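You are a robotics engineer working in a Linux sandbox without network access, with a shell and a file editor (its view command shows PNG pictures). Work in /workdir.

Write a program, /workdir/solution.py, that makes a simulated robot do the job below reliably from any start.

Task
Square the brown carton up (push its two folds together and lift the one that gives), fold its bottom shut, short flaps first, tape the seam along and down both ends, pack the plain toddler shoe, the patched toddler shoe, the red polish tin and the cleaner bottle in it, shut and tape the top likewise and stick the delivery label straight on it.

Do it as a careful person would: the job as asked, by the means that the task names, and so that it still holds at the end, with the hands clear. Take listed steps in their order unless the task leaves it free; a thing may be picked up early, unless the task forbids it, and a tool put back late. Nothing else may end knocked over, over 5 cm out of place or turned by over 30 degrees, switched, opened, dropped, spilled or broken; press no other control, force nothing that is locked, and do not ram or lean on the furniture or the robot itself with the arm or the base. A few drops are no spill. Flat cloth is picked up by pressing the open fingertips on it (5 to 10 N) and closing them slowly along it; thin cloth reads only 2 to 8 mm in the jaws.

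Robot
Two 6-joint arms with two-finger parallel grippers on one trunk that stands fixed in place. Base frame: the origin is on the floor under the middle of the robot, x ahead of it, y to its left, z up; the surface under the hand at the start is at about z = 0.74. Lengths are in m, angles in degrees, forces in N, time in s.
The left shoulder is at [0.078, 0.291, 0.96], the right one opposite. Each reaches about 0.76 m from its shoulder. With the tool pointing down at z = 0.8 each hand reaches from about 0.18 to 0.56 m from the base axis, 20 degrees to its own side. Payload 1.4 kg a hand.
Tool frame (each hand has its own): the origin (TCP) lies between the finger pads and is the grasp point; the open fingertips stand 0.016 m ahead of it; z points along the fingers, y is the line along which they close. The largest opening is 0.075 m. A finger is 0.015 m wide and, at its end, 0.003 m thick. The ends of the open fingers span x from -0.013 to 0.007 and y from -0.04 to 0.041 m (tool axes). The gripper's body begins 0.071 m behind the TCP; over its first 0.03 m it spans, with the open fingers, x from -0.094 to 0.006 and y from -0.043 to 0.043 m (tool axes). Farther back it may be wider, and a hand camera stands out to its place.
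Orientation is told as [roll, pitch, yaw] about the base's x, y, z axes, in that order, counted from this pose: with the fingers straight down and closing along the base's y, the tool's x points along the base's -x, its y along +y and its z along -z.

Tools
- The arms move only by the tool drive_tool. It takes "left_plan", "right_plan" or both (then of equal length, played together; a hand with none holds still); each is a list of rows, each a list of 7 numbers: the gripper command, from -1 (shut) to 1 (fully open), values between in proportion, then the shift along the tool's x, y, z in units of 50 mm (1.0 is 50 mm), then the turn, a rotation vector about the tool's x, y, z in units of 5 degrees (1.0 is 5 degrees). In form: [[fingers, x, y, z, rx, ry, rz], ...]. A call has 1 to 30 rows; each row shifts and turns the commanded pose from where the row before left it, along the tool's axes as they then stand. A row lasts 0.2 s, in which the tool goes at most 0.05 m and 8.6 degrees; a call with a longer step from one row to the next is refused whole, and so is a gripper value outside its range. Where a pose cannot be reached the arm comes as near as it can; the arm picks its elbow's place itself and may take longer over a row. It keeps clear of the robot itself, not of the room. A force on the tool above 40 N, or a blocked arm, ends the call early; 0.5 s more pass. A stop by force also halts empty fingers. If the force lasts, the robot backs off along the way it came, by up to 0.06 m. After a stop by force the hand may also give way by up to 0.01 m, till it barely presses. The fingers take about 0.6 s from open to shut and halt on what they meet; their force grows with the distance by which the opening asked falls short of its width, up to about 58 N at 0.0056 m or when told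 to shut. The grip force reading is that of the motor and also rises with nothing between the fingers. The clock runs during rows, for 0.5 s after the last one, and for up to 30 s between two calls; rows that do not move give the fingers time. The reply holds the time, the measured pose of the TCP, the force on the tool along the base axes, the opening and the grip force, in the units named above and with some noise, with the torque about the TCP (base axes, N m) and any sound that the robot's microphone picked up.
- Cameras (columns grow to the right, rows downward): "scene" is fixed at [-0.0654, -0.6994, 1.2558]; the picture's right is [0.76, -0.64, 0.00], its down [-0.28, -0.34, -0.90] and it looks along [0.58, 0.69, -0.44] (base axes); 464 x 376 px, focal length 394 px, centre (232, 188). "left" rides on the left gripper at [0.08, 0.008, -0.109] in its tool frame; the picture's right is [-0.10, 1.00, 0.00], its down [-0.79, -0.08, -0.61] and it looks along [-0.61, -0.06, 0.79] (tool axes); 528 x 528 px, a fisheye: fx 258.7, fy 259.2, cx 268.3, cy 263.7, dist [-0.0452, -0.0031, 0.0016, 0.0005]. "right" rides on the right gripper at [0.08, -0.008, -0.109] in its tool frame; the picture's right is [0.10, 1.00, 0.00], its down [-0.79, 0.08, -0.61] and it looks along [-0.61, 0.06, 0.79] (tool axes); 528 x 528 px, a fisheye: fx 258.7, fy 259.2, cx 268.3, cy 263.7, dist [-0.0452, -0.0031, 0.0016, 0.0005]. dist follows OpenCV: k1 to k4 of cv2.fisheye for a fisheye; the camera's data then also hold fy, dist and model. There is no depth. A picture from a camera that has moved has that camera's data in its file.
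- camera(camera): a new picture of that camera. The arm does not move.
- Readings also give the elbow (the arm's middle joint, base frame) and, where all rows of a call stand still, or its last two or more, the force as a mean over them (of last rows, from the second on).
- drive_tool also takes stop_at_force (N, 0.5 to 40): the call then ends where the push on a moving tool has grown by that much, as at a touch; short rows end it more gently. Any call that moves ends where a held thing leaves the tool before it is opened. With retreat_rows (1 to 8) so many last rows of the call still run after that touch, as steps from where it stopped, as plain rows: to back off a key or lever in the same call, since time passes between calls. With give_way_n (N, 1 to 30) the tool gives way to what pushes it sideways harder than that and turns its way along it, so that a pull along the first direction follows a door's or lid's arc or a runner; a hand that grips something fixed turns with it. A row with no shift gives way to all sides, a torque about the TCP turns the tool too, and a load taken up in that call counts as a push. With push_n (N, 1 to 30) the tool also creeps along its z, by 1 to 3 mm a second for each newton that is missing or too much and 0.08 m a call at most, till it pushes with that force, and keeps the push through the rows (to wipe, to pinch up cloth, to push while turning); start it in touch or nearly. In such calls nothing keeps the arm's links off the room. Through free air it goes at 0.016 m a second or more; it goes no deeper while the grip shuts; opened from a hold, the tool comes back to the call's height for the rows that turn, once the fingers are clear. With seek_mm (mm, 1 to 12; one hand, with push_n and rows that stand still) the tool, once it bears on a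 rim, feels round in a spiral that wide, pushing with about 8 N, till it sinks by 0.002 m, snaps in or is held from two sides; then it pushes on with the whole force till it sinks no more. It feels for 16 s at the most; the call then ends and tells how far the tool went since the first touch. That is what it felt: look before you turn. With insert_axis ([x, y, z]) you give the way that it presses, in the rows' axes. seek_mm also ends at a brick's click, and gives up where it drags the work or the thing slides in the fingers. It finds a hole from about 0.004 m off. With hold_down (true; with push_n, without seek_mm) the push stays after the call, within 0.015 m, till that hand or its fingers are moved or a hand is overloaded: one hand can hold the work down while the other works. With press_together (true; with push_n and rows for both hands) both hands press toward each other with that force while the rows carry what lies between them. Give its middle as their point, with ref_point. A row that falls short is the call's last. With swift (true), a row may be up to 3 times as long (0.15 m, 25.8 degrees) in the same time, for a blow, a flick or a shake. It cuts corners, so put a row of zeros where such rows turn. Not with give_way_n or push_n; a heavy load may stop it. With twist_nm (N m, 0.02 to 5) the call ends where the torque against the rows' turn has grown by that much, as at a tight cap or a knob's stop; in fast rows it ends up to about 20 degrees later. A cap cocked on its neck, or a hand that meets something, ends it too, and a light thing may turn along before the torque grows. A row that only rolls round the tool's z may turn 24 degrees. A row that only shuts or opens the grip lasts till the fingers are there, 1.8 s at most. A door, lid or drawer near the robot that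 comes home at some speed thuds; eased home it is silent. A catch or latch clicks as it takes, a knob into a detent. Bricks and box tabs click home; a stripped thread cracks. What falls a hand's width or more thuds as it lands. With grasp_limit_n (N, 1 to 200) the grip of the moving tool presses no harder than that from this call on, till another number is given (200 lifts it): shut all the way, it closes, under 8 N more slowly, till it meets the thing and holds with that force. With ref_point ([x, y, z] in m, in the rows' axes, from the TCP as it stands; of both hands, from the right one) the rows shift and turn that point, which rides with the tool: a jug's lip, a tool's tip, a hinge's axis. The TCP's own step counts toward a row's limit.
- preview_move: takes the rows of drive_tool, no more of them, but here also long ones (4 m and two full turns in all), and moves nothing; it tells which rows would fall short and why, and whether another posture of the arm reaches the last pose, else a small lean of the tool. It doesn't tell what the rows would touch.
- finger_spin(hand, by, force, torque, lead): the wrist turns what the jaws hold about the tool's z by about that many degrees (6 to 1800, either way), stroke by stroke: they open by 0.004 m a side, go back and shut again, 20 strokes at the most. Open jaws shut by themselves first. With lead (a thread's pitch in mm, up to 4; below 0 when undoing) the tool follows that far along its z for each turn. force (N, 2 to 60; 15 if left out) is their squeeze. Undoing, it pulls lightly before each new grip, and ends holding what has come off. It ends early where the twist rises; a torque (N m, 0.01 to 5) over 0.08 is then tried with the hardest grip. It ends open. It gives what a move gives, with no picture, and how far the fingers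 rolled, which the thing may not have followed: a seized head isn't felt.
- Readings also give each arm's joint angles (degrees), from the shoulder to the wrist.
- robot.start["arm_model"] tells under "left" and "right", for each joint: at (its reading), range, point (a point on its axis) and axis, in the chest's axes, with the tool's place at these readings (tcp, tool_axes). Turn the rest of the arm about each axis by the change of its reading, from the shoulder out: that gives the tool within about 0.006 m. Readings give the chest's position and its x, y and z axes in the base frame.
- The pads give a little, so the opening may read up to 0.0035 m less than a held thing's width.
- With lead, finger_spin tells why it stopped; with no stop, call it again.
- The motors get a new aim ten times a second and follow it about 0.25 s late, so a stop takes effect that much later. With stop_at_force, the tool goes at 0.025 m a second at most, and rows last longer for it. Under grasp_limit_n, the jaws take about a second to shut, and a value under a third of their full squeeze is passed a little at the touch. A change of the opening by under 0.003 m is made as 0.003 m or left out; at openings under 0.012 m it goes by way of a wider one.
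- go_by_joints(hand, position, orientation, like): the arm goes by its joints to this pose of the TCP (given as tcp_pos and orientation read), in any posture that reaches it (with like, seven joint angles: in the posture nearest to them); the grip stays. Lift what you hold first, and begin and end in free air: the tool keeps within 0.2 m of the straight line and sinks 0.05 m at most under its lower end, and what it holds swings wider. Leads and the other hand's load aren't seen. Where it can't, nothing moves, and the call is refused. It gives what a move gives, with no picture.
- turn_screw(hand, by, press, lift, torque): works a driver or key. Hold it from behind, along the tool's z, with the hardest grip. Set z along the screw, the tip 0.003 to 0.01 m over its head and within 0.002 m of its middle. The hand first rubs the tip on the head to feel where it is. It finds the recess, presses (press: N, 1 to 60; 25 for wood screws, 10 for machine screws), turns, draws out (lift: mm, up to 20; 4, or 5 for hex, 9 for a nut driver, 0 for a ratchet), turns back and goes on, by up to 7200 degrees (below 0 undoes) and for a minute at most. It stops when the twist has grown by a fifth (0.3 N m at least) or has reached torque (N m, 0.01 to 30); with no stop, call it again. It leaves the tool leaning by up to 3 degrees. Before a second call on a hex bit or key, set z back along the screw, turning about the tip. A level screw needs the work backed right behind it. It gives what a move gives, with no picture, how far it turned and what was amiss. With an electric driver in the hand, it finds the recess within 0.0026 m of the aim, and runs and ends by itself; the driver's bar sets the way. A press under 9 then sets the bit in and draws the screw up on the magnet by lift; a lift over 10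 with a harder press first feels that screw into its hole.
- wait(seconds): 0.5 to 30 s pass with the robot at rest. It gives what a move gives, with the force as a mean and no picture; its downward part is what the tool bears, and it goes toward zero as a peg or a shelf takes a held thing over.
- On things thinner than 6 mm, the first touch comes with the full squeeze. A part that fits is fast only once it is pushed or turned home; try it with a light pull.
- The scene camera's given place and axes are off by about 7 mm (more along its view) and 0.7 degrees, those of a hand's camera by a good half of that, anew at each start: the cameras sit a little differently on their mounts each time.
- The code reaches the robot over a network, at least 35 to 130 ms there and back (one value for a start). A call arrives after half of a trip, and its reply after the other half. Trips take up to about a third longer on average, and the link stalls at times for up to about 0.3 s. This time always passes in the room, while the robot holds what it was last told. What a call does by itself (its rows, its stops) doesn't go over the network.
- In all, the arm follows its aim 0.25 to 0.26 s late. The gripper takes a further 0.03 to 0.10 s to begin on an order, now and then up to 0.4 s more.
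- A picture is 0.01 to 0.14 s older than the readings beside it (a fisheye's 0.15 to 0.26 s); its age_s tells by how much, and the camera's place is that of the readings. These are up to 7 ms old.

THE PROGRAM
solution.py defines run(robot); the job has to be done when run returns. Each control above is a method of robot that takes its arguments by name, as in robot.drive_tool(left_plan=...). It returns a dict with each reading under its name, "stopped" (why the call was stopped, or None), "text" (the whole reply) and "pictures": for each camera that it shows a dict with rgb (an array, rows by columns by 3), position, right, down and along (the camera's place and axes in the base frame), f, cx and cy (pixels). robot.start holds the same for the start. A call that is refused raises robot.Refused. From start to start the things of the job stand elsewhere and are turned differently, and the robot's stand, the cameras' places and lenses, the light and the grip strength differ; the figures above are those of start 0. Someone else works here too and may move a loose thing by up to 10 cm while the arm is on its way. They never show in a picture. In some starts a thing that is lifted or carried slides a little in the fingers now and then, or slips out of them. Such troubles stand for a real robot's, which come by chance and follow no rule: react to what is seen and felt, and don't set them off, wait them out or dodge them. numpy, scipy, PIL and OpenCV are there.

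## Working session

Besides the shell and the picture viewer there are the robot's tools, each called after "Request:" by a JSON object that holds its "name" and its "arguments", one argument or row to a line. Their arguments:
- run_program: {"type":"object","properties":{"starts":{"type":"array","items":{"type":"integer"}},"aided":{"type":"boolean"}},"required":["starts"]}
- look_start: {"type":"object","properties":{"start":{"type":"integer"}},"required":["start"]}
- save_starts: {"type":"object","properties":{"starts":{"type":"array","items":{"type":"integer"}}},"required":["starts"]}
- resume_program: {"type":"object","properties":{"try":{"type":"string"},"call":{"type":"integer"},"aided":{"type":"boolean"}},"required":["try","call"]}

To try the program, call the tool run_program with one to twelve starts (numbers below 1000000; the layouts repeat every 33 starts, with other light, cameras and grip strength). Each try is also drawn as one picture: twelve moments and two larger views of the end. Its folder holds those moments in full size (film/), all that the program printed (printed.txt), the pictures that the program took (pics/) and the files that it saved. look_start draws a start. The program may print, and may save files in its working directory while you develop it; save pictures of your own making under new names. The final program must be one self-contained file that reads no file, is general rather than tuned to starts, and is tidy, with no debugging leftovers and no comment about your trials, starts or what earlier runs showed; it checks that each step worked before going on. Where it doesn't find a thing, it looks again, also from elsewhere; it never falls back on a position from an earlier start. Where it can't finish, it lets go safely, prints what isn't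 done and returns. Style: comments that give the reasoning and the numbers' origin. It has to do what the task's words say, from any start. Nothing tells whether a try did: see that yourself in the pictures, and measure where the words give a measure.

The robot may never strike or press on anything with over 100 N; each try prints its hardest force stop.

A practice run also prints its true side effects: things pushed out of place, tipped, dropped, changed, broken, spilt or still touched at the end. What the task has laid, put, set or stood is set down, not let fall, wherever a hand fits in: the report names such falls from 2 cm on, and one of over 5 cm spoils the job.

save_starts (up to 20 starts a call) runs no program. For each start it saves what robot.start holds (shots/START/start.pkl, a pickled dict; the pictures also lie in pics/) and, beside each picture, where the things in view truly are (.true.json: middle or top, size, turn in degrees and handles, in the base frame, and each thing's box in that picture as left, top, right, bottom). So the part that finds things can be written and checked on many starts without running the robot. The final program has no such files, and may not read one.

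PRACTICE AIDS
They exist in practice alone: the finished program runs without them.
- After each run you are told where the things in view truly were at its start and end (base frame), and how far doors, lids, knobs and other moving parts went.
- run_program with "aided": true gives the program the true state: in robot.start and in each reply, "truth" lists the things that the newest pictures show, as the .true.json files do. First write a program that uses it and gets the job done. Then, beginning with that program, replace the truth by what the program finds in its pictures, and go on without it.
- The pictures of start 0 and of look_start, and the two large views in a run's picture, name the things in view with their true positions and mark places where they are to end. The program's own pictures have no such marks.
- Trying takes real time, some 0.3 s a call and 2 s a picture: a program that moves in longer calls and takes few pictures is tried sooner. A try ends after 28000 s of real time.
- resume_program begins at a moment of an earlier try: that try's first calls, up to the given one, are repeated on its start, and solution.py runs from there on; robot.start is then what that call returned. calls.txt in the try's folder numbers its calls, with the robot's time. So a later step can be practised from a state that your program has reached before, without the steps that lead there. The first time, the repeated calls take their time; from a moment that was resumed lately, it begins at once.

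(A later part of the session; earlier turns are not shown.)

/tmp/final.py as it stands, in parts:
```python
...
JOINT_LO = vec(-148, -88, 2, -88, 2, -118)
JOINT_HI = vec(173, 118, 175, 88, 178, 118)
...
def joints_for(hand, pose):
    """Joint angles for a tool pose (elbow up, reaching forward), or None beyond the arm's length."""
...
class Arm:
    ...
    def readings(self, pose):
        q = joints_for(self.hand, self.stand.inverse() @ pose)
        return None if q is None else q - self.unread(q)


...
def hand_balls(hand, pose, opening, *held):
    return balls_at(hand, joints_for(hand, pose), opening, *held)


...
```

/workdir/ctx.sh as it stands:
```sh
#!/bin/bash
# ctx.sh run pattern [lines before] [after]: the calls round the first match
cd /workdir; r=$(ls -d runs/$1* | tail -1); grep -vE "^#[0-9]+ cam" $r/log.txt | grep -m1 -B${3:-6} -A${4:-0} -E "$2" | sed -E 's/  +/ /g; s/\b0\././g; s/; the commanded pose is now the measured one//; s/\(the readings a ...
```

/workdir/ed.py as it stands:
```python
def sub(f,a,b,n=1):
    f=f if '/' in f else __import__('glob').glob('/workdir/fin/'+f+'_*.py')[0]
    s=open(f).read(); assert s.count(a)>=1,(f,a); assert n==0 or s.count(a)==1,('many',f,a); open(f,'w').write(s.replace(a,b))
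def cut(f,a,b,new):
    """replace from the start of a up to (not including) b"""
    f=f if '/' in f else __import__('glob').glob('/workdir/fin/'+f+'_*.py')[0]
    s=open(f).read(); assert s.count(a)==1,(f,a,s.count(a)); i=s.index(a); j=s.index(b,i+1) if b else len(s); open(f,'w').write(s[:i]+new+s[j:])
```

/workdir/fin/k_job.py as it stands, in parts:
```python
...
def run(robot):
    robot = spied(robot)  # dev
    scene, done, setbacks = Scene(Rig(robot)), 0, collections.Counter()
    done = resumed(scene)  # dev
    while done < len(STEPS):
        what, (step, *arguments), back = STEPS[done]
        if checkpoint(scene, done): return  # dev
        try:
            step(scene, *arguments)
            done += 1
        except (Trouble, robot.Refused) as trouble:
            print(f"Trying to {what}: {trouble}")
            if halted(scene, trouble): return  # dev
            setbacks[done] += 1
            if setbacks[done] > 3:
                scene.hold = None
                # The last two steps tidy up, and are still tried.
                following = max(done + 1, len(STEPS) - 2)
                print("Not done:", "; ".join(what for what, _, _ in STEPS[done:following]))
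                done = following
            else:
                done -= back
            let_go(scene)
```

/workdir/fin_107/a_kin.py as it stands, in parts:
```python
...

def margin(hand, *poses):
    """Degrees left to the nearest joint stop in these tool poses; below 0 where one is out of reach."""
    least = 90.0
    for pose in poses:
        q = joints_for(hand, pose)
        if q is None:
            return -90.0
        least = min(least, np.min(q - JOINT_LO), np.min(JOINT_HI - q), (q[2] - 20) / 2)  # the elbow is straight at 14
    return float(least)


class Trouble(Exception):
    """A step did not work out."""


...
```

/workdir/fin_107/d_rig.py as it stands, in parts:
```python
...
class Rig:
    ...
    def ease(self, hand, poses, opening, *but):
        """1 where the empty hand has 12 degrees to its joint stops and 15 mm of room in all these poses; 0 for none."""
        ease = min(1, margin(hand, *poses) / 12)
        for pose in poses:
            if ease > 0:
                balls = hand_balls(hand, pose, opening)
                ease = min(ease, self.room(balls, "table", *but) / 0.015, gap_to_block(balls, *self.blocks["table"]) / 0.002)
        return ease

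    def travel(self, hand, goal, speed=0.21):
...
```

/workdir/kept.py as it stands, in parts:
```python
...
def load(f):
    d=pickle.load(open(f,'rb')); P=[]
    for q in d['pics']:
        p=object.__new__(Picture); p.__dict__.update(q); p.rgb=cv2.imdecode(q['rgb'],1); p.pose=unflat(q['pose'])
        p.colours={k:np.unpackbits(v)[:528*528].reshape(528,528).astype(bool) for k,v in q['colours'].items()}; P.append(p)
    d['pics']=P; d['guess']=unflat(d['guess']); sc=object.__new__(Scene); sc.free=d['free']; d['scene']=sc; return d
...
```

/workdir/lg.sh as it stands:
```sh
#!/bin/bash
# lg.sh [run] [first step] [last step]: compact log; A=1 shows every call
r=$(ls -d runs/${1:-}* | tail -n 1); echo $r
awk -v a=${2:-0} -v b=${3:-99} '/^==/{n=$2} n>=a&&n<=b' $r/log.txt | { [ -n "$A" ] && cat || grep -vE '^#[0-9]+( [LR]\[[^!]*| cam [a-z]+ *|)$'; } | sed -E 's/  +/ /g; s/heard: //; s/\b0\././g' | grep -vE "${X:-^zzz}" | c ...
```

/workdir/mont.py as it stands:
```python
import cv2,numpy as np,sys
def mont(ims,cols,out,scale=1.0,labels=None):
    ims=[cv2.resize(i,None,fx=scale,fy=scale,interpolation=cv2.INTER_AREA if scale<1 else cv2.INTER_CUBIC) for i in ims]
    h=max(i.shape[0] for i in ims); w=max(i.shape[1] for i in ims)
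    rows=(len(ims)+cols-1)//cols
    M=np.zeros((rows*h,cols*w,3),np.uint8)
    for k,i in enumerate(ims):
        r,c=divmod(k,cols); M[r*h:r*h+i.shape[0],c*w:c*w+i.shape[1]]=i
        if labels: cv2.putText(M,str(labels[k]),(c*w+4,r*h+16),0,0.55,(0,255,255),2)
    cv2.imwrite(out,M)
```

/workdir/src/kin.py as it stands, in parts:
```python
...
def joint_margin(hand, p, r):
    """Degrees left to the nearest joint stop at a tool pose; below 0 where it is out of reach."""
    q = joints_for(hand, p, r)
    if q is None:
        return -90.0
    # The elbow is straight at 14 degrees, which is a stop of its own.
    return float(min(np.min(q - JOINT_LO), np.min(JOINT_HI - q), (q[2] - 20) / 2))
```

```bash
cd /workdir && grep -E "gunf|gun in hand|^   tape|OVER|TROUBLE" runs/116_start34/log.txt | sed -E 's/  +/ /g; s/.rip.: //; s/, / /g' | cut -c1-150; W=220 ./ctx.sh 114_start38 TROUBLE 7 0; W=200 ./lg.sh 114_start46 4 4 | head -30
```

```text
 gun in hand [0.0015 0.5 ] q0.88
 R [-132 -50] (102 7) -> [-128 0 -49] {1} gunf 2 2 roller 2 wall [0 91] y-179
 R [-87 13] (92 1 9) -> [-78 5 10] {6} gunf 3 5 roller 8 wall [0 91] y-179
 R [87 10] (48 1 8) -> [93 -2 7] {14} gunf 1 1 roller 1 wall [0 91] y-179
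 R [136 -19] (35 -7) -> [134 0 -18] {16} gunf 3 2 roller 2 wall [0 91] y-179
 tape 4 11 {17 'snap': 1} True wall [0 89 141] y-179 t90
#135 R[295,-209,987] F[2,2,2] o0 e[-1,-3,0]
#138 R[374,-304,984] F[-2,1,-1] o0 e[-1,0,-2]
 carton .422 -.145 88 shear 5 q0.97
== 5 stand it bottom up call 140 t268 cpu24
 best stand the carton up -8 1.57
#141 R[374,-303,984] F[-2,0,-1] o50 e[-1,1,-2]
#142 R[195,-45,955] F[0,0,2] o50 e[-53,82,31] !right hand : row 21 (row 21: the arm would meet the robot's body; short by .016 m and 3.0 degrees)
TROUBLE a move was stopped: a row fell short | _play < move < travel < stand_up

runs/114_start46
== 4 square the carton up call 144 t253 cpu25
 best reach the left fold 0 1
 table left -.0019
 table right -.0013
 edge .1941 .0106
 carton .436 -.214 85 shear 39 q0.53
TROUBLE the carton does not look as it should | locate_carton < square_up
 carton .434 -.248 87 shear 0 q0.56
== 4 square the carton up call 235 t433 cpu38
 best reach the left fold 0 1
 table left -.0023
 table right -.002
 edge .1969 .0085
 edge .1972 .0094
 carton .437 -.187 86 shear 2 q0.98
```

```bash
cd /workdir && A=1 W=130 ./lg.sh 114_start46 3 4 | awk '/== 4/{c++} c==1' | grep -v cam | sed -n '10,48p'; ls runs/114_start46/film; cat dev/loosen_gun.py
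```

```text
 table left -.0019
#152 R[416,-520,758] F[-4,1,2] o0 e[0,-1,2]
#153 R[414,-520,770] F[2,-2,-1] o0 e[-2,0,-2]
 table right -.0013
#154 L[433,-70,759] F[6,5,8] o0 e[-2,4,4]
#155 R[418,-491,766] F[2,-7,-1] o0 e[0,-7,-3]
 edge .1941 .0106
#156 R[422,-490,792] F[0,-3,-2] o0 e[4,-12,-7]
#157 L[432,-71,759] F[4,7,9] o0 e[-3,10,1] R[417,-489,795] F[1,-5,0] o0 e[2,-16,-6]
#158 L[433,-71,759] F[4,7,9] o0 e[-2,8,1] R[419,-382,917] F[-3,-3,2] o0 e[-2,-8,-2]
#159 L[433,-70,759] F[-2,11,8] o0 e[-2,8,2] R[420,-370,921] F[4,-5,2] o0 e[-2,-7,-3]
#160 L[433,-70,759] F[4,5,8] o0 e[-2,5,4] R[419,-514,776] F[5,-4,-3] o0 e[1,0,-1]
#161 L[433,-72,759] F[5,6,10] o0 e[-2,6,2] R[425,-372,902] F[4,-2,0] o0 e[0,-5,-2]
#162 L[433,-72,759] F[4,7,8] o0 e[-2,5,2] R[427,-307,917] F[-3,-4,0] o0 e[-1,-4,2]
#163 L[442,35,915] F[2,-1,-2] o0 e[2,-3,-2]
#164 R[433,-188,855] F[-4,-5,1] o0 e[1,-2,0]
#166 R[426,-350,948] F[2,2,-3] o0 e[0,0,-3]
#167 L[373,293,1179] F[0,0,-2] o0 e[4,-8,0]
#168 R[294,-230,980] F[2,1,1] o0 e[-1,0,-2]
#171 R[367,-326,983] F[-4,2,-2] o0 e[0,-2,-1]
#174 R[296,-251,917] F[3,0,1] o0 e[0,0,-1]
#177 R[361,-352,918] F[-4,1,-1] o0 e[1,-1,-1]
#180 R[296,-233,972] F[3,0,1] o0 e[-1,1,1]
#183 R[367,-331,971] F[-4,1,-2] o0 e[-1,-2,-2]
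 carton .436 -.214 85 shear 39 q0.53
TROUBLE the carton does not look as it should | locate_carton < square_up
#189 L[372,293,1180] F[-3,0,-3] o20 e[3,-7,1]
#190 R[367,-330,971] F[0,0,0] o20 e[-1,-1,-1]
#191 R[365,-335,999] F[0,1,-2] o20 e[0,0,-2]
#192 R[364,-353,1174] F[1,0,0] o20 e[-1,0,-4]
#193 R[296,-235,961] F[2,0,1] o20 e[-1,2,-2]
#196 R[366,-337,963] F[-3,1,-3] o20 e[0,-3,-2]
#199 R[295,-264,980] F[2,0,3] o20 e[-1,0,-2]
#202 R[354,-367,984] F[-4,2,-2] o20 e[-1,0,0]
#205 R[292,-257,981] F[2,0,2] o20 e[-1,1,-1]
#208 R[352,-358,980] F[-4,1,-3] o20 e[-2,1,-3]
 carton .434 -.248 87 shear 0 q0.56
== 3 slide the flat carton into reach call 210 t383 cpu36
#211 R[275,-282,1020] F[2,0,2] o20 e[0,1,-1]
00_0s.png
01_50s.png
02_104s.png
03_167s.png
04_239s.png
05_372s.png
06_534s.png
07_778s.png
08_910s.png
09_1119s.png
10_1307s.png
11_1575s.png

_check_gun, _once = check_gun, []
def check_gun(scene):
    if not _once:
        _once.append(1); rig = scene.rig; back = rig.goal["right"]
        rig.travel("right", (scene.rest @ GUN_WORK.pose).shifted(0.2 * UP), speed=0.15)
        rig.fingers(rows=10, force=14, right=0); rig.fingers(rows=7, force=200, right=0)
        rig.travel("right", back, speed=0.15); rig.settle("right")
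    _check_gun(scene)
```

```bash
cd /workdir && python3 - <<'EOF'
import glob,cv2
from mont import mont
from kept import *
fs=sorted(glob.glob('runs/114_start46/film/0[2-4]*'))
ims=[cv2.imread(f) for f in fs]; L=[f[-10:] for f in fs]
for f in sorted(glob.glob('runs/114_start46/fit_*carton.pkl')):
    n=int(f.split('fit_')[1][:3])
    if 170<n<236: d=load(f); ims.append(cv2.resize(d['pics'][0].rgb[...,::-1],(376,376))); L.append(n)
mont(ims,4,'v/m1.png',0.8,L)
EOF
```

```text
(no output)
```

View /workdir/v/m1.png

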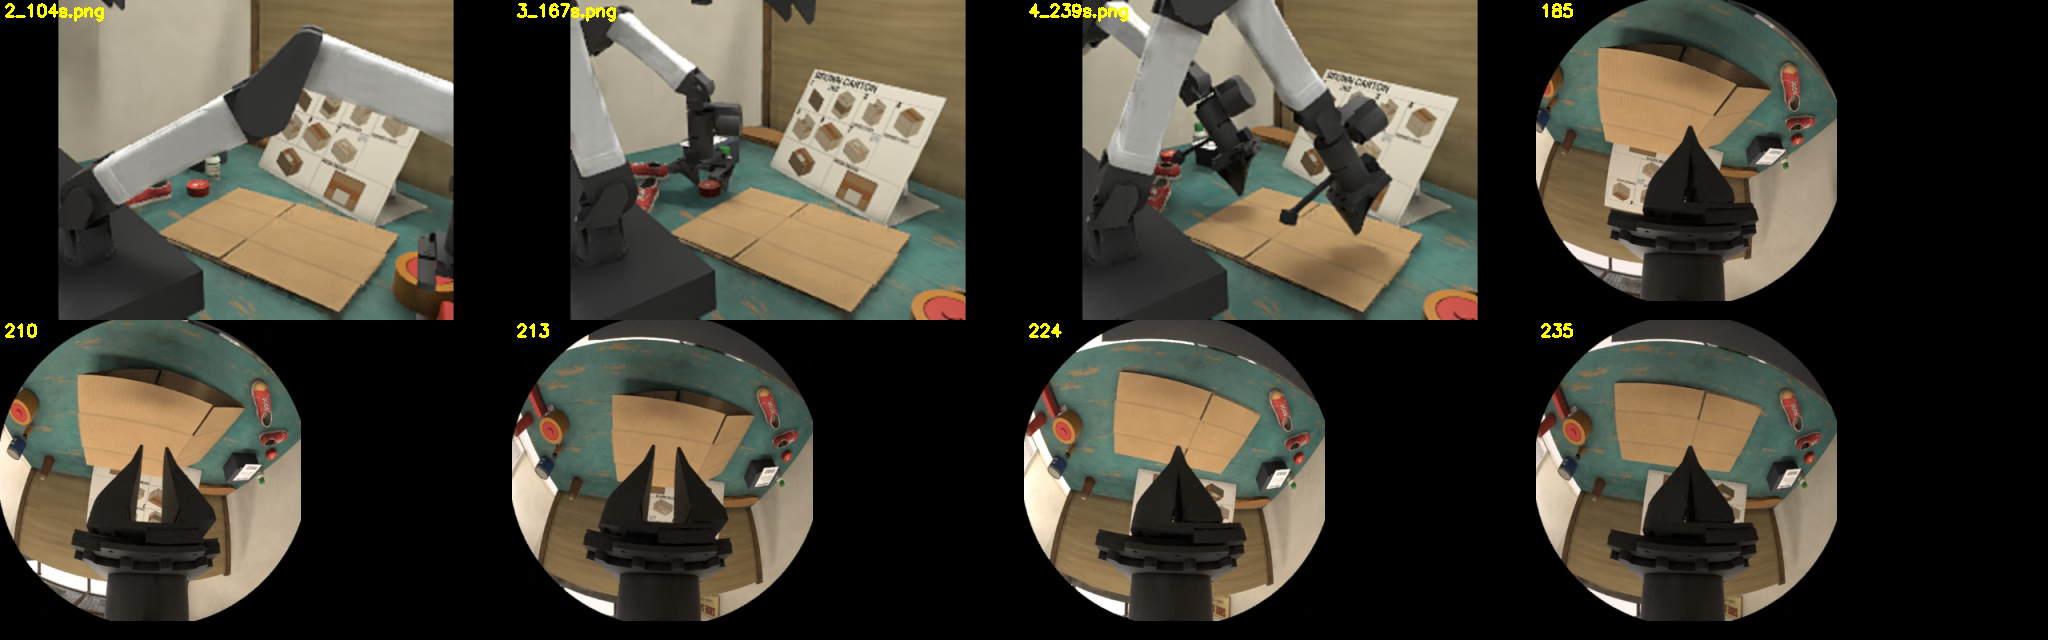

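```bash
cd /workdir && A=1 W=130 ./lg.sh 114_start46 3 4 | awk '/== 4/{c++} c==2' | grep -v cam | sed -n '17,29p'; grep "search carton" runs/114_start46/log.txt; for s in 33 35 37 38 39 40 41 43 44 45; do A=1 W=130 ./lg.sh 114_start$s 4 4 | grep -v cam | grep -B2 -A1 -E "^#[0-9]+ L\[[0-9]+,-?[0-9]+,9[0-9][0-9]\] F[^R]*$" | tail -4 | sed -n '2p;4p' | sed -E 's/^#[0-9]+ //; s/ o0//g' | paste - -; done
```

```text
#247 R[413,-506,768] F[-6,5,1] o0 e[1,-1,0]
#248 R[416,-492,764] F[4,-8,-1] o0 e[2,-12,-5]
 edge .1972 .0094
#249 R[418,-489,792] F[3,-8,-1] o0 e[4,-15,-7]
#250 L[432,-72,759] F[-4,11,7] o0 e[-2,5,0] R[414,-489,794] F[0,-5,2] o0 e[4,-16,-6]
#251 L[435,-72,759] F[-3,8,6] o0 e[1,3,1] R[416,-385,915] F[4,-5,8] o0 e[0,-10,0]
#252 L[435,-72,759] F[0,8,4] o0 e[1,3,2] R[417,-372,920] F[3,-6,8] o0 e[0,-8,-1]
#253 L[435,-72,759] F[3,4,5] o0 e[2,-1,4] R[412,-516,774] F[4,-4,0] o0 e[-1,-2,-1]
#254 L[435,-72,759] F[6,2,7] o0 e[1,2,2] R[418,-387,907] F[1,-6,6] o0 e[0,-18,6]
#255 L[435,-72,759] F[4,5,6] o0 e[1,1,2] R[421,-314,920] F[-1,-4,4] o0 e[-1,-8,9]
#256 L[438,36,916] F[0,-1,-3] o0 e[0,-5,-1]
#257 R[424,-202,864] F[-2,-4,6] o0 e[-3,-12,11]
#259 R[421,-354,946] F[0,0,-2] o0 e[1,-1,-1]
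   search carton 0.428 -0.292 -74 q1.01 
   search carton 0.429 -0.293 -74 q1.00 
   search carton 0.430 -0.287 -92 q0.97 
   search carton 0.448 -0.220 -88 q1.00 
   search carton 0.417 -0.255 -98 q1.02 
   search carton 0.428 -0.285 -92 q0.98 
L[445,-63,756] F[2,9,8] e[-1,7,2] R[438,-291,912] F[-3,-4,1] e[-2,-3,3]	R[441,-182,861] F[-4,-5,6] e[-2,-13,12]
L[438,17,762] F[3,6,7] e[-1,7,1] R[429,-215,918] F[-3,-6,1] e[0,-4,3]	R[434,-104,864] F[-3,-7,5] e[-1,-10,11]
L[434,3,754] F[1,4,4] e[-3,3,2] R[425,-226,919] F[-3,-4,1] e[0,-1,4]	R[433,-120,866] F[-4,-5,5] e[-1,-11,12]
L[429,-48,761] F[2,6,10] e[-1,5,2] R[424,-276,914] F[-3,-4,0] e[-1,-4,1]	R[424,-161,858] F[-2,-5,5] e[-2,-8,7]
L[427,-74,759] F[-1,12,9] e[-2,6,2] R[431,-303,921] F[-3,-4,1] e[-1,-4,3]	R[433,-197,870] F[-3,-6,5] e[0,-12,13]
L[424,-71,757] F[-3,6,7] e[-1,6,2] R[406,-300,922] F[-3,-4,0] e[-2,-1,2]	R[418,-192,868] F[-2,-5,5] e[-2,-8,9]
L[426,-72,758] F[2,4,6] e[-2,4,2] R[426,-311,919] F[-3,-4,0] e[0,-2,3]	R[427,-205,869] F[-2,-4,6] e[-3,-10,12]
L[436,-80,765] F[-2,12,10] e[-1,7,1] R[426,-300,919] F[-3,-4,0] e[-1,-4,3]	R[434,-192,866] F[-4,-4,4] e[-3,-9,10]
L[443,-88,763] F[5,4,6] e[-1,5,1] R[438,-307,919] F[-4,-4,0] e[-2,-3,4]	R[445,-196,863] F[-4,-5,5] e[-3,-7,8]
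L[436,-61,758] F[-2,9,9] e[-1,8,3] R[420,-291,916] F[-1,-2,4] e[-4,-6,8]	R[425,-178,860] F[-4,-5,7] e[-5,-14,14]
```

```bash
cd /workdir && W=170 ./lg.sh 114_start43 15 15 | cut -c1-170; W=170 ./lg.sh 114_start45 21 23 | grep -v "^ R \|angles"
```

```text
runs/114_start43
== 15 pack the patched shoe call 376 t720 cpu34
 best reach the patched shoe left 2.0
 search patched shoe .342 .102 -4 q0.48 
 best carry the patched shoe 1
 search patched shoe .345 .102 -4 q0.52 
 carton .394 -.293 98 shear -2 q0.99
 search patched shoe .415 -.060 33 q0.52 
 best grip the patched shoe 1
 search patched shoe .417 -.060 32 q0.48 
#412 R[389,-108,820] F[-1,-1,-2] o0 e[-2,-1,-2] !stopped in row 4 (right hand): the held thing left the tool; the commanded pose is now the measured one
TROUBLE a move was stopped: stopped in row 4 (right hand): the held thing left the tool; the commanded pose is now the measured one | _play < move < take < pack
 carton .394 -.293 98 shear -2 q0.99
== 15 pack the patched shoe call 427 t792 cpu36
 search patched shoe .415 -.063 34 q0.50 
 carton .394 -.294 98 shear -2 q1.00
 search patched shoe .415 -.063 35 q0.51 
 best grip the patched shoe 1
 search patched shoe .416 -.063 33 q0.48 
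#451 R[472,-160,1071] F[0,0,-2] o0 e[73,166,63] !thud !stopped in row 13 (right hand): the held thing left the tool; the commanded pose is now the measured one
TROUBLE a move was stopped: stopped in row 13 (right hand): the held thing left the tool; the commanded pose is now the measured one | _play < move < travel < pack
 carton .394 -.293 98 shear -2 q0.99
== 15 pack the patched shoe call 466 t843 cpu38
 search patched shoe .513 -.057 27 q0.29 
 search patched shoe .513 -.057 25 q0.48 
 carton .394 -.293 98 shear -2 q0.99
 search patched shoe .512 -.055 27 q0.50 
 best grip the patched shoe .69
 OVER right joint 3 2.5 [ .474 -.085 .835]
 OVER right joint 3 6.5 [ .474 -.085 .835]
 search patched shoe .513 -.055 25 q0.44 
TROUBLE the right hand cannot reach [ .475 -.085 .828] | _command < _command < move < take < pack
 carton .395 -.293 98 shear -2 q0.97
== 15 pack the patched shoe call 502 t888 cpu40
 best reach the patched shoe left 2.0
 search patched shoe .508 -.058 23 q0.57 
 best carry the patched shoe 1
 search patched shoe .510 -.057 26 q0.56 
 carton .395 -.293 99 shear -2 q0.99
 search patched shoe .415 -.056 25 q0.49 
 best grip the patched shoe 1
 search patched shoe .417 -.057 23 q0.49 
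 packed 
 seen patched shoe q0.50
runs/114_start45
== 21 have the tape gun ready again call 552 t1030 cpu44
== 22 fold the long top flaps call 552 t1030 cpu44
 long margins {'left': [38, 41, 46], 'right': [33, 39, 40]}
 carton .431 -.107 133 shear -2 q0.97
== 23 tape the top call 581 t1069 cpu45
 search gun .321 -.700 15 q0.75 
 best grip the gun .9
 search gun .324 -.700 15 q0.84 
 gun in hand [.003 6. ] q0.77
TROUBLE the tape does not stick | tape
 best put the gun down 1
 carton .432 -.107 133 shear -2 q1.04
== 21 have the tape gun ready again call 621 t1139 cpu47
== 22 fold the long top flaps call 621 t1139 cpu47
== 23 tape the top call 621 t1139 cpu47
 search gun .308 -.701 15 q0.71 
 best grip the gun 1
 search gun .309 -.702 16 q0.82 
 gun in hand [ . 20.] q0.86
TROUBLE the gun has slipped in the fingers | check_gun < tape
 best put the gun down 1
 carton .431 -.107 134 shear -2 q1.04
== 21 have the tape gun ready again call 656 t1200 cpu48
== 22 fold the long top flaps call 656 t1200 cpu48
== 23 tape the top call 656 t1200 cpu48
 search gun .317 -.702 16 q0.71 
 best grip the gun 1
 search gun .317 -.703 16 q0.82 
 gun in hand [-.001 3.5 ] q0.90
#675 R[566,-250,1001] F[3,-5,-3] o22 e[17,-18,-2] !rip
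#676 R[566,-250,1027] F[7,-6,-5] o22 e[17,-18,-3] !rip
#678 R[566,-250,1037] F[3,-3,-7] o22 e[14,-14,-7] !rip
#681 R[566,-249,1058] F[3,-4,-6] o22 e[14,-13,-2] !rip
#683 R[511,-192,1076] F[4,-2,2] o22 e[4,-3,4] !rip

#686 L[440,-2,866] F[2,-4,14] o0 e[6,-23,36] !rip
#687 R[409,-85,1081] F[3,0,4] o22 e[7,-3,22] !rip, rip, rip
#688 R[308,22,1059] F[0,-3,2] o22 e[6,-3,11] !rip, rip, rip, rip
#689 R[291,40,1054] F[-1,0,3] o22 e[6,-3,8] !rip
#691 R[275,57,1047] F[0,-4,1] o22 e[6,-3,4] !rip
#700 R[236,100,997] F[-5,6,-5] o22 e[-8,14,-7] !rip
#701 R[235,101,957] F[-6,5,-1] o22 e[-8,15,-6] !rip
#702 R[271,63,1002] F[-6,2,-3] o22 e[-8,11,-9] !snap
 tape 4 11 {'rip': 17, 'snap': 1} True 
```

```bash
cd /workdir && python3 - <<'EOF'
from kept import *
ims=[];L=[]
for f in sorted(glob.glob('runs/114_start43/fit_*shoe.pkl'),key=lambda f:int(f.split('fit_')[1].split('_')[0])):
    n=int(f.split('fit_')[1][:3])
    if 445<n: d=load(f); ims.append(d['pics'][-1].rgb[...,::-1][40:400,84:444]); L.append(n)
f=sorted(glob.glob('runs/114_start43/fit_*packed_bottle.pkl'))[-1]; ims.append(load(f)['pics'][-1].rgb[...,::-1][40:400,84:444]); L.append('end')
mont(ims[-10:],5,'v/m1.png',0.85,L[-10:])
EOF
```

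```text
(no output)
```

View /workdir/v/m1.png

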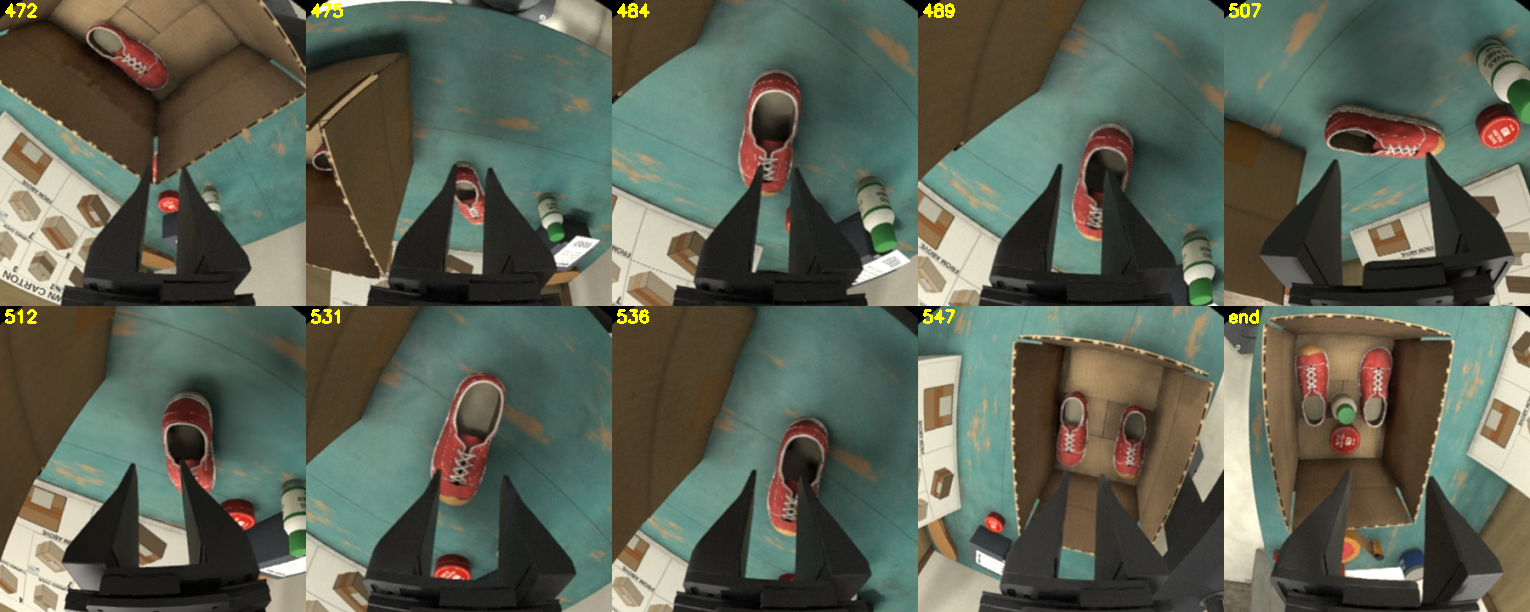

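```bash
cd /workdir && python3 - <<'EOF'
from ed import *
cut('a','def margin(hand, *poses):','class Trouble','''def joint_margin(q):
    """Degrees left to the nearest joint stop; below 0 beyond one, or out of reach. The elbow is straight at 14."""
    return -90.0 if q is None else float(min(np.min(q - JOINT_LO), np.min(JOINT_HI - q), (q[2] - 20) / 2))


def margin(hand, *poses):
    return min(joint_margin(joints_for(hand, pose)) for pose in poses)


''')
sub('d','''        ease = min(1, margin(hand, *poses) / 12)
        for pose in poses:
            if ease > 0:
                balls = hand_balls(hand, pose, opening)
''','''        ease = min(1, margin(hand, *poses) / 12)
        for pose in poses:
            if ease > 0:  # the arm's own errors may take up that margin; 4 degrees beyond a stop are borne
                ease = min(ease, (joint_margin(self.arms[hand].readings(pose)) + 4) / 12)
            if ease > 0:
                balls = hand_balls(hand, pose, opening)
''')
sub('k','if setbacks[done] > 3:','if setbacks[done] > 5:')
EOF
for r in runs/09[1-9]* runs/10[0-7]* runs/113*; do awk -v r=$r '/^==/{n=$2" "$3" "$4" "$5" "$6} /MOVED/{print r, n, $0}' $r/log.txt; done | sed -E 's/runs.//; s/  +/ /g' | cut -c1-140 | awk '!s[$1 $8 $9]++' | head -50
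```

```text
095_start3 14 pack the tin call MOVED red polish tin [-2. 3. 41.] tilt 1
095_start3 14 pack the tin call MOVED cone of thread [360. 160. 0.] tilt 0
095_start3 15 pack the bottle call MOVED cleaner bottle [ 1. 0. 41.] tilt 0
095_start3 16 bring the carton between MOVED plain toddler shoe [ 19. 187. 2.] tilt 2
095_start3 16 bring the carton between MOVED patched toddler shoe [ 40. 131. 5.] tilt 2
097_start4 13 pack the patched shoe MOVED patched toddler shoe [19. 69. 0.] tilt 0
097_start4 15 pack the bottle call MOVED cleaner bottle [ 1. 8. -1.] tilt 0
097_start8 12 pack the plain shoe MOVED plain toddler shoe [76. 17. 0.] tilt 0
099_start10 12 pack the plain shoe MOVED plain toddler shoe [-56. -64. 0.] tilt 0
099_start11 12 pack the plain shoe MOVED plain toddler shoe [-54. 40. 0.] tilt 0
099_start11 22 put the tape gun MOVED red tape gun [-4. -7. 0.] tilt 0
101_start19 13 pack the patched shoe MOVED patched toddler shoe [55. 33. 0.] tilt 0
101_start20 14 pack the tin call MOVED red polish tin [35. 90. 0.] tilt 0
101_start25 1 put the tape gun MOVED red tape gun [ -2. -10. 0.] tilt 0
106_start26 12 pack the plain shoe MOVED plain toddler shoe [76. 22. 0.] tilt 0
107_start21 13 pack the patched shoe MOVED patched toddler shoe [60. 17. 0.] tilt 0
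107_start24 14 pack the tin call MOVED red polish tin [ 12. -41. 0.] tilt 0
107_start32 12 pack the plain shoe MOVED plain toddler shoe [45. 62. 0.] tilt 0
107_start9 13 pack the patched shoe MOVED patched toddler shoe [-26. 49. 0.] tilt 0awk: fatal: cannot open file `runs/100_start13/log.txt' for reading: No such file or directory
```

```bash
cd /workdir && ls && wc -l fin/*.py && cat final.py && cat dryall.sh && cat go.py
```

```text
__pycache__
ba0.py
ba1.py
ba2.py
build.sh
ctx.sh
dev
dry.py
dryall.sh
dumptrue.py
ed.py
exp_pack.py
fin
fin_107
final.py
fitk.py
go.py
kept.py
last.sh
lay.py
lg.sh
mont.py
o1.py
o10.py
o11.py
o12.py
o13.py
o14.py
o15.py
o16.py
o17.py
o18.py
o19.py
o2.py
o20.py
o21.py
o3.py
o4.py
o5.py
o6.py
o7.py
o8.py
o9.py
off.py
pics
probe
reach.py
runs
shape.py
shots
show.py
solution.py
src
st
start0
sum.sh
surv.py
sv.py
t1.py
t2.py
t3.py
t_body.py
t_body2.py
t_body3.py
t_cal.py
t_fall.py
t_find.py
t_fit.py
t_gun.py
t_k.py
t_k2.py
t_k3.py
t_lab.py
t_model.py
t_piv.py
t_rec.py
t_state.py
t_tin.py
t_true.py
t_x.py
tops.py
v
vlib.py
zoom.py
   204 fin/a_kin.py
    29 fin/b_cam.py
    57 fin/c_shape.py
   243 fin/d_rig.py
    96 fin/e_calib.py
   284 fin/f_see.py
   258 fin/g_scene.py
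   260 fin/h_goods.py
   440 fin/i_carton.py
   339 fin/j_seal.py
   103 fin/k_job.py
  2313 total
# final.py: builds the tidy solution.py from fin/ (development lines taken out)
import glob,re,ast,sys
lines=''.join(open(f).read() for f in sorted(glob.glob('/workdir/fin/[a-z]_*.py'))).split('\n')
src='\n'.join(l for l in lines if not l.rstrip().endswith('# dev') and not re.match(r'\s*log\(',l))
compile(src,'solution.py','exec')
for w in ('log(','watch(','keep(','peek(','compare(','true_box','tips(','SPY','truth'):
    for l in src.split('\n'):
        if re.search(r'(?<![\w.])'+re.escape(w),l): print('LEFT OVER',l)
open(sys.argv[1] if len(sys.argv)>1 else '/workdir/solution.py','w').write(src); print(len(src.split('\n')),'lines')
#!/bin/bash
cd /workdir; ls ${@:-st/*.pkl} | xargs -P2 -n1 python3 dry.py | sort -n | cut -c1-230
# go.py [run call] [until=N] [halt=0] [dry=0] [end=file]: build the development program, and dry-run it when it resumes
import sys,glob,pickle,subprocess
opt=dict(a.split('=') for a in sys.argv[1:] if '=' in a); pos=[a for a in sys.argv[1:] if '=' not in a]; R=None
if pos:
    run=sorted(glob.glob('runs/'+pos[0]+'*'))[0]; S=pickle.load(open(run+'/states.pkl','rb'))
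    R=[v for v in S.values() if v[1]==int(pos[1])][int(opt.get('nth',0))]; print(run,'call',R[0])
src=''.join(open(f).read() for f in sorted(glob.glob('fin/[a-z]_*.py')))+open('dev/spy.py').read()
if 'end' in opt: src+=open(opt['end']).read()
src+='UNTIL = %s\nHALT = %s\nRESUME = %r\n'%(opt.get('until',-1),opt.get('halt',1),R)
open('solution.py','w').write(src); compile(src,'solution.py','exec')
if R and opt.get('dry','1')=='1': subprocess.run('python3 dry.py',shell=True)
```

```bash
cd /workdir && python3 go.py halt=0 && time ./dryall.sh 2>&1 | tail -60
```

```text
0 dry to step 28 20s over 23r:8.3 near {} 
1 dry to step 28 18s over 23r:4.5 near {} 
2 dry to step 28 20s over 23r:7.6 near {} 
3 dry to step 28 21s over 4r:2.4 23r:5.2 near {} 
4 dry to step 28 23s over 4r:1.4 23r:4.7 near {} 
5 dry to step 28 27s over 23r:11 near {} 
6 dry to step 28 17s over 23r:5 near {} 
7 dry to step 28 20s over 23r:5.1 near {} 
8 dry to step 28 18s over 23r:3.3 near {} 
9 dry to step 28 19s over 4r:0.3 23r:6.9 near {} 
10 dry to step 28 19s over 23r:3.4 near {} 
11 dry to step 28 19s over 23r:3.5 near {} 16:carry the tin  0.4
12 dry to step 28 21s over 23r:10.3 near {} 
13 dry to step 28 20s over 23r:5.8 near {} 
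14 dry to step 28 16s over 4r:0.3 23r:4.4 near {} 
15 dry to step 28 20s over 23r:9 near {} 
16 dry to step 28 16s over 23r:6.3 near {} 
17 dry to step 28 17s over 23r:10.8 near {} 
18 dry to step 28 17s over 23r:7.8 near {} 
19 dry to step 28 29s over 23r:7.1 near {} 
21 dry to step 28 17s over 23r:6.3 near {} 
31 dry to step 28 18s over 23r:8.5 near {} 
real	3m47.552s
user	7m10.885s
sys	0m1.410s
```

```bash
cd /workdir && python3 final.py /tmp/fin.py && cat > unused.py <<'EOF'
import ast,sys,builtins
src=open(sys.argv[1]).read(); T=ast.parse(src)
allloads={n.id for n in ast.walk(T) if isinstance(n,ast.Name) and isinstance(n.ctx,ast.Load)}|{n.attr for n in ast.walk(T) if isinstance(n,ast.Attribute) and isinstance(n.ctx,ast.Load)}
top=set()
for n in T.body:
    if isinstance(n,(ast.FunctionDef,ast.ClassDef)): top.add(n.name)
    elif isinstance(n,ast.Assign):
        for t in n.targets:
            for m in ast.walk(t):
                if isinstance(m,ast.Name): top.add(m.id)
    elif isinstance(n,(ast.Import,ast.ImportFrom)):
        for a in n.names: top.add((a.asname or a.name).split('.')[0])
print('unused top',sorted(top-allloads))
for c in ast.walk(T):
    if isinstance(c,ast.ClassDef):
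        for f in c.body:
            if isinstance(f,ast.FunctionDef) and f.name not in allloads and not f.name.startswith('__'): print('unused method',c.name,f.name)
st={n.attr for n in ast.walk(T) if isinstance(n,ast.Attribute) and isinstance(n.ctx,ast.Store)}
print('attrs never read',st-allloads)
for f in ast.walk(T):
    if isinstance(f,ast.FunctionDef):
        S={n.id:n.lineno for n in ast.walk(f) if isinstance(n,ast.Name) and isinstance(n.ctx,ast.Store)}
        L={n.id for n in ast.walk(f) if isinstance(n,ast.Name) and isinstance(n.ctx,ast.Load)}
        A={a.arg for a in f.args.args+f.args.kwonlyargs}
        for k,l in S.items():
            if k not in L and k!='_': print('unused local',f.name,k,l)
        for a in A-L-{'self'}: print('unused arg',f.name,a)
# undefined names
def scope(f,outer):
    loc=set(outer)
    for n in ast.walk(f):
        if isinstance(n,ast.Name) and isinstance(n.ctx,ast.Store): loc.add(n.id)
        elif isinstance(n,ast.arg): loc.add(n.arg)
        elif isinstance(n,(ast.FunctionDef,ast.ClassDef)): loc.add(n.name)
        elif isinstance(n,ast.ExceptHandler) and n.name: loc.add(n.name)
    for n in ast.walk(f):
        if isinstance(n,ast.Name) and isinstance(n.ctx,ast.Load) and n.id not in loc: print('UNDEFINED',n.id,n.lineno)
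for n in T.body: scope(n,top|set(dir(builtins)))
print('longest line',max(map(len,src.split('\n'))))
EOF
python3 unused.py /tmp/fin.py; grep -n '# dev' fin/*.py | cut -c1-200; grep -c 'log(' fin/*.py
```

```text
LEFT OVER     """log(red / green) and log(blue / green) of each pixel: they hardly change with light and shade."""
2279 lines
unused top ['optimize', 'run']
attrs never read set()
unused local check_gun agrees 2007
longest line 161
fin/g_scene.py:190:        if len(pictures) < 6: keep(name, pictures, self.places.get(name), place)  # dev
fin/g_scene.py:253:        keep("carton", pictures, carton, vec(*carton.place, carton.shear))  # dev
fin/h_goods.py:220:    keep("packed " + name, pictures, at, x)  # dev
fin/i_carton.py:268:        watch(steps[-1], round(np.linalg.norm(rig.pose("right").at(FINGERTIP) - rig.pose("left").at(FINGERTIP)), 3))  # dev
fin/i_carton.py:299:    watch("back")  # dev
fin/i_carton.py:302:    watch(95)  # dev
fin/i_carton.py:304:    watch(141)  # dev
fin/i_carton.py:307:    watch("end")  # dev
fin/j_seal.py:31:    watch("spread")  # dev
fin/j_seal.py:58:        watch(np.round(angles))  # dev
fin/j_seal.py:160:    keep("held gun", [picture], None, x)  # dev
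fin/j_seal.py:264:        keep("held label", pictures, frame, x)  # dev
fin/k_job.py:82:    robot = spied(robot)  # dev
fin/k_job.py:84:    done = resumed(scene)  # dev
fin/k_job.py:87:        if checkpoint(scene, done): return  # dev
fin/k_job.py:93:            if halted(scene, trouble): return  # dev
fin/a_kin.py:0
fin/b_cam.py:0
fin/c_shape.py:0
fin/d_rig.py:0
fin/e_calib.py:3
fin/f_see.py:0
fin/g_scene.py:5
fin/h_goods.py:3
fin/i_carton.py:2
fin/j_seal.py:8
fin/k_job.py:0
```

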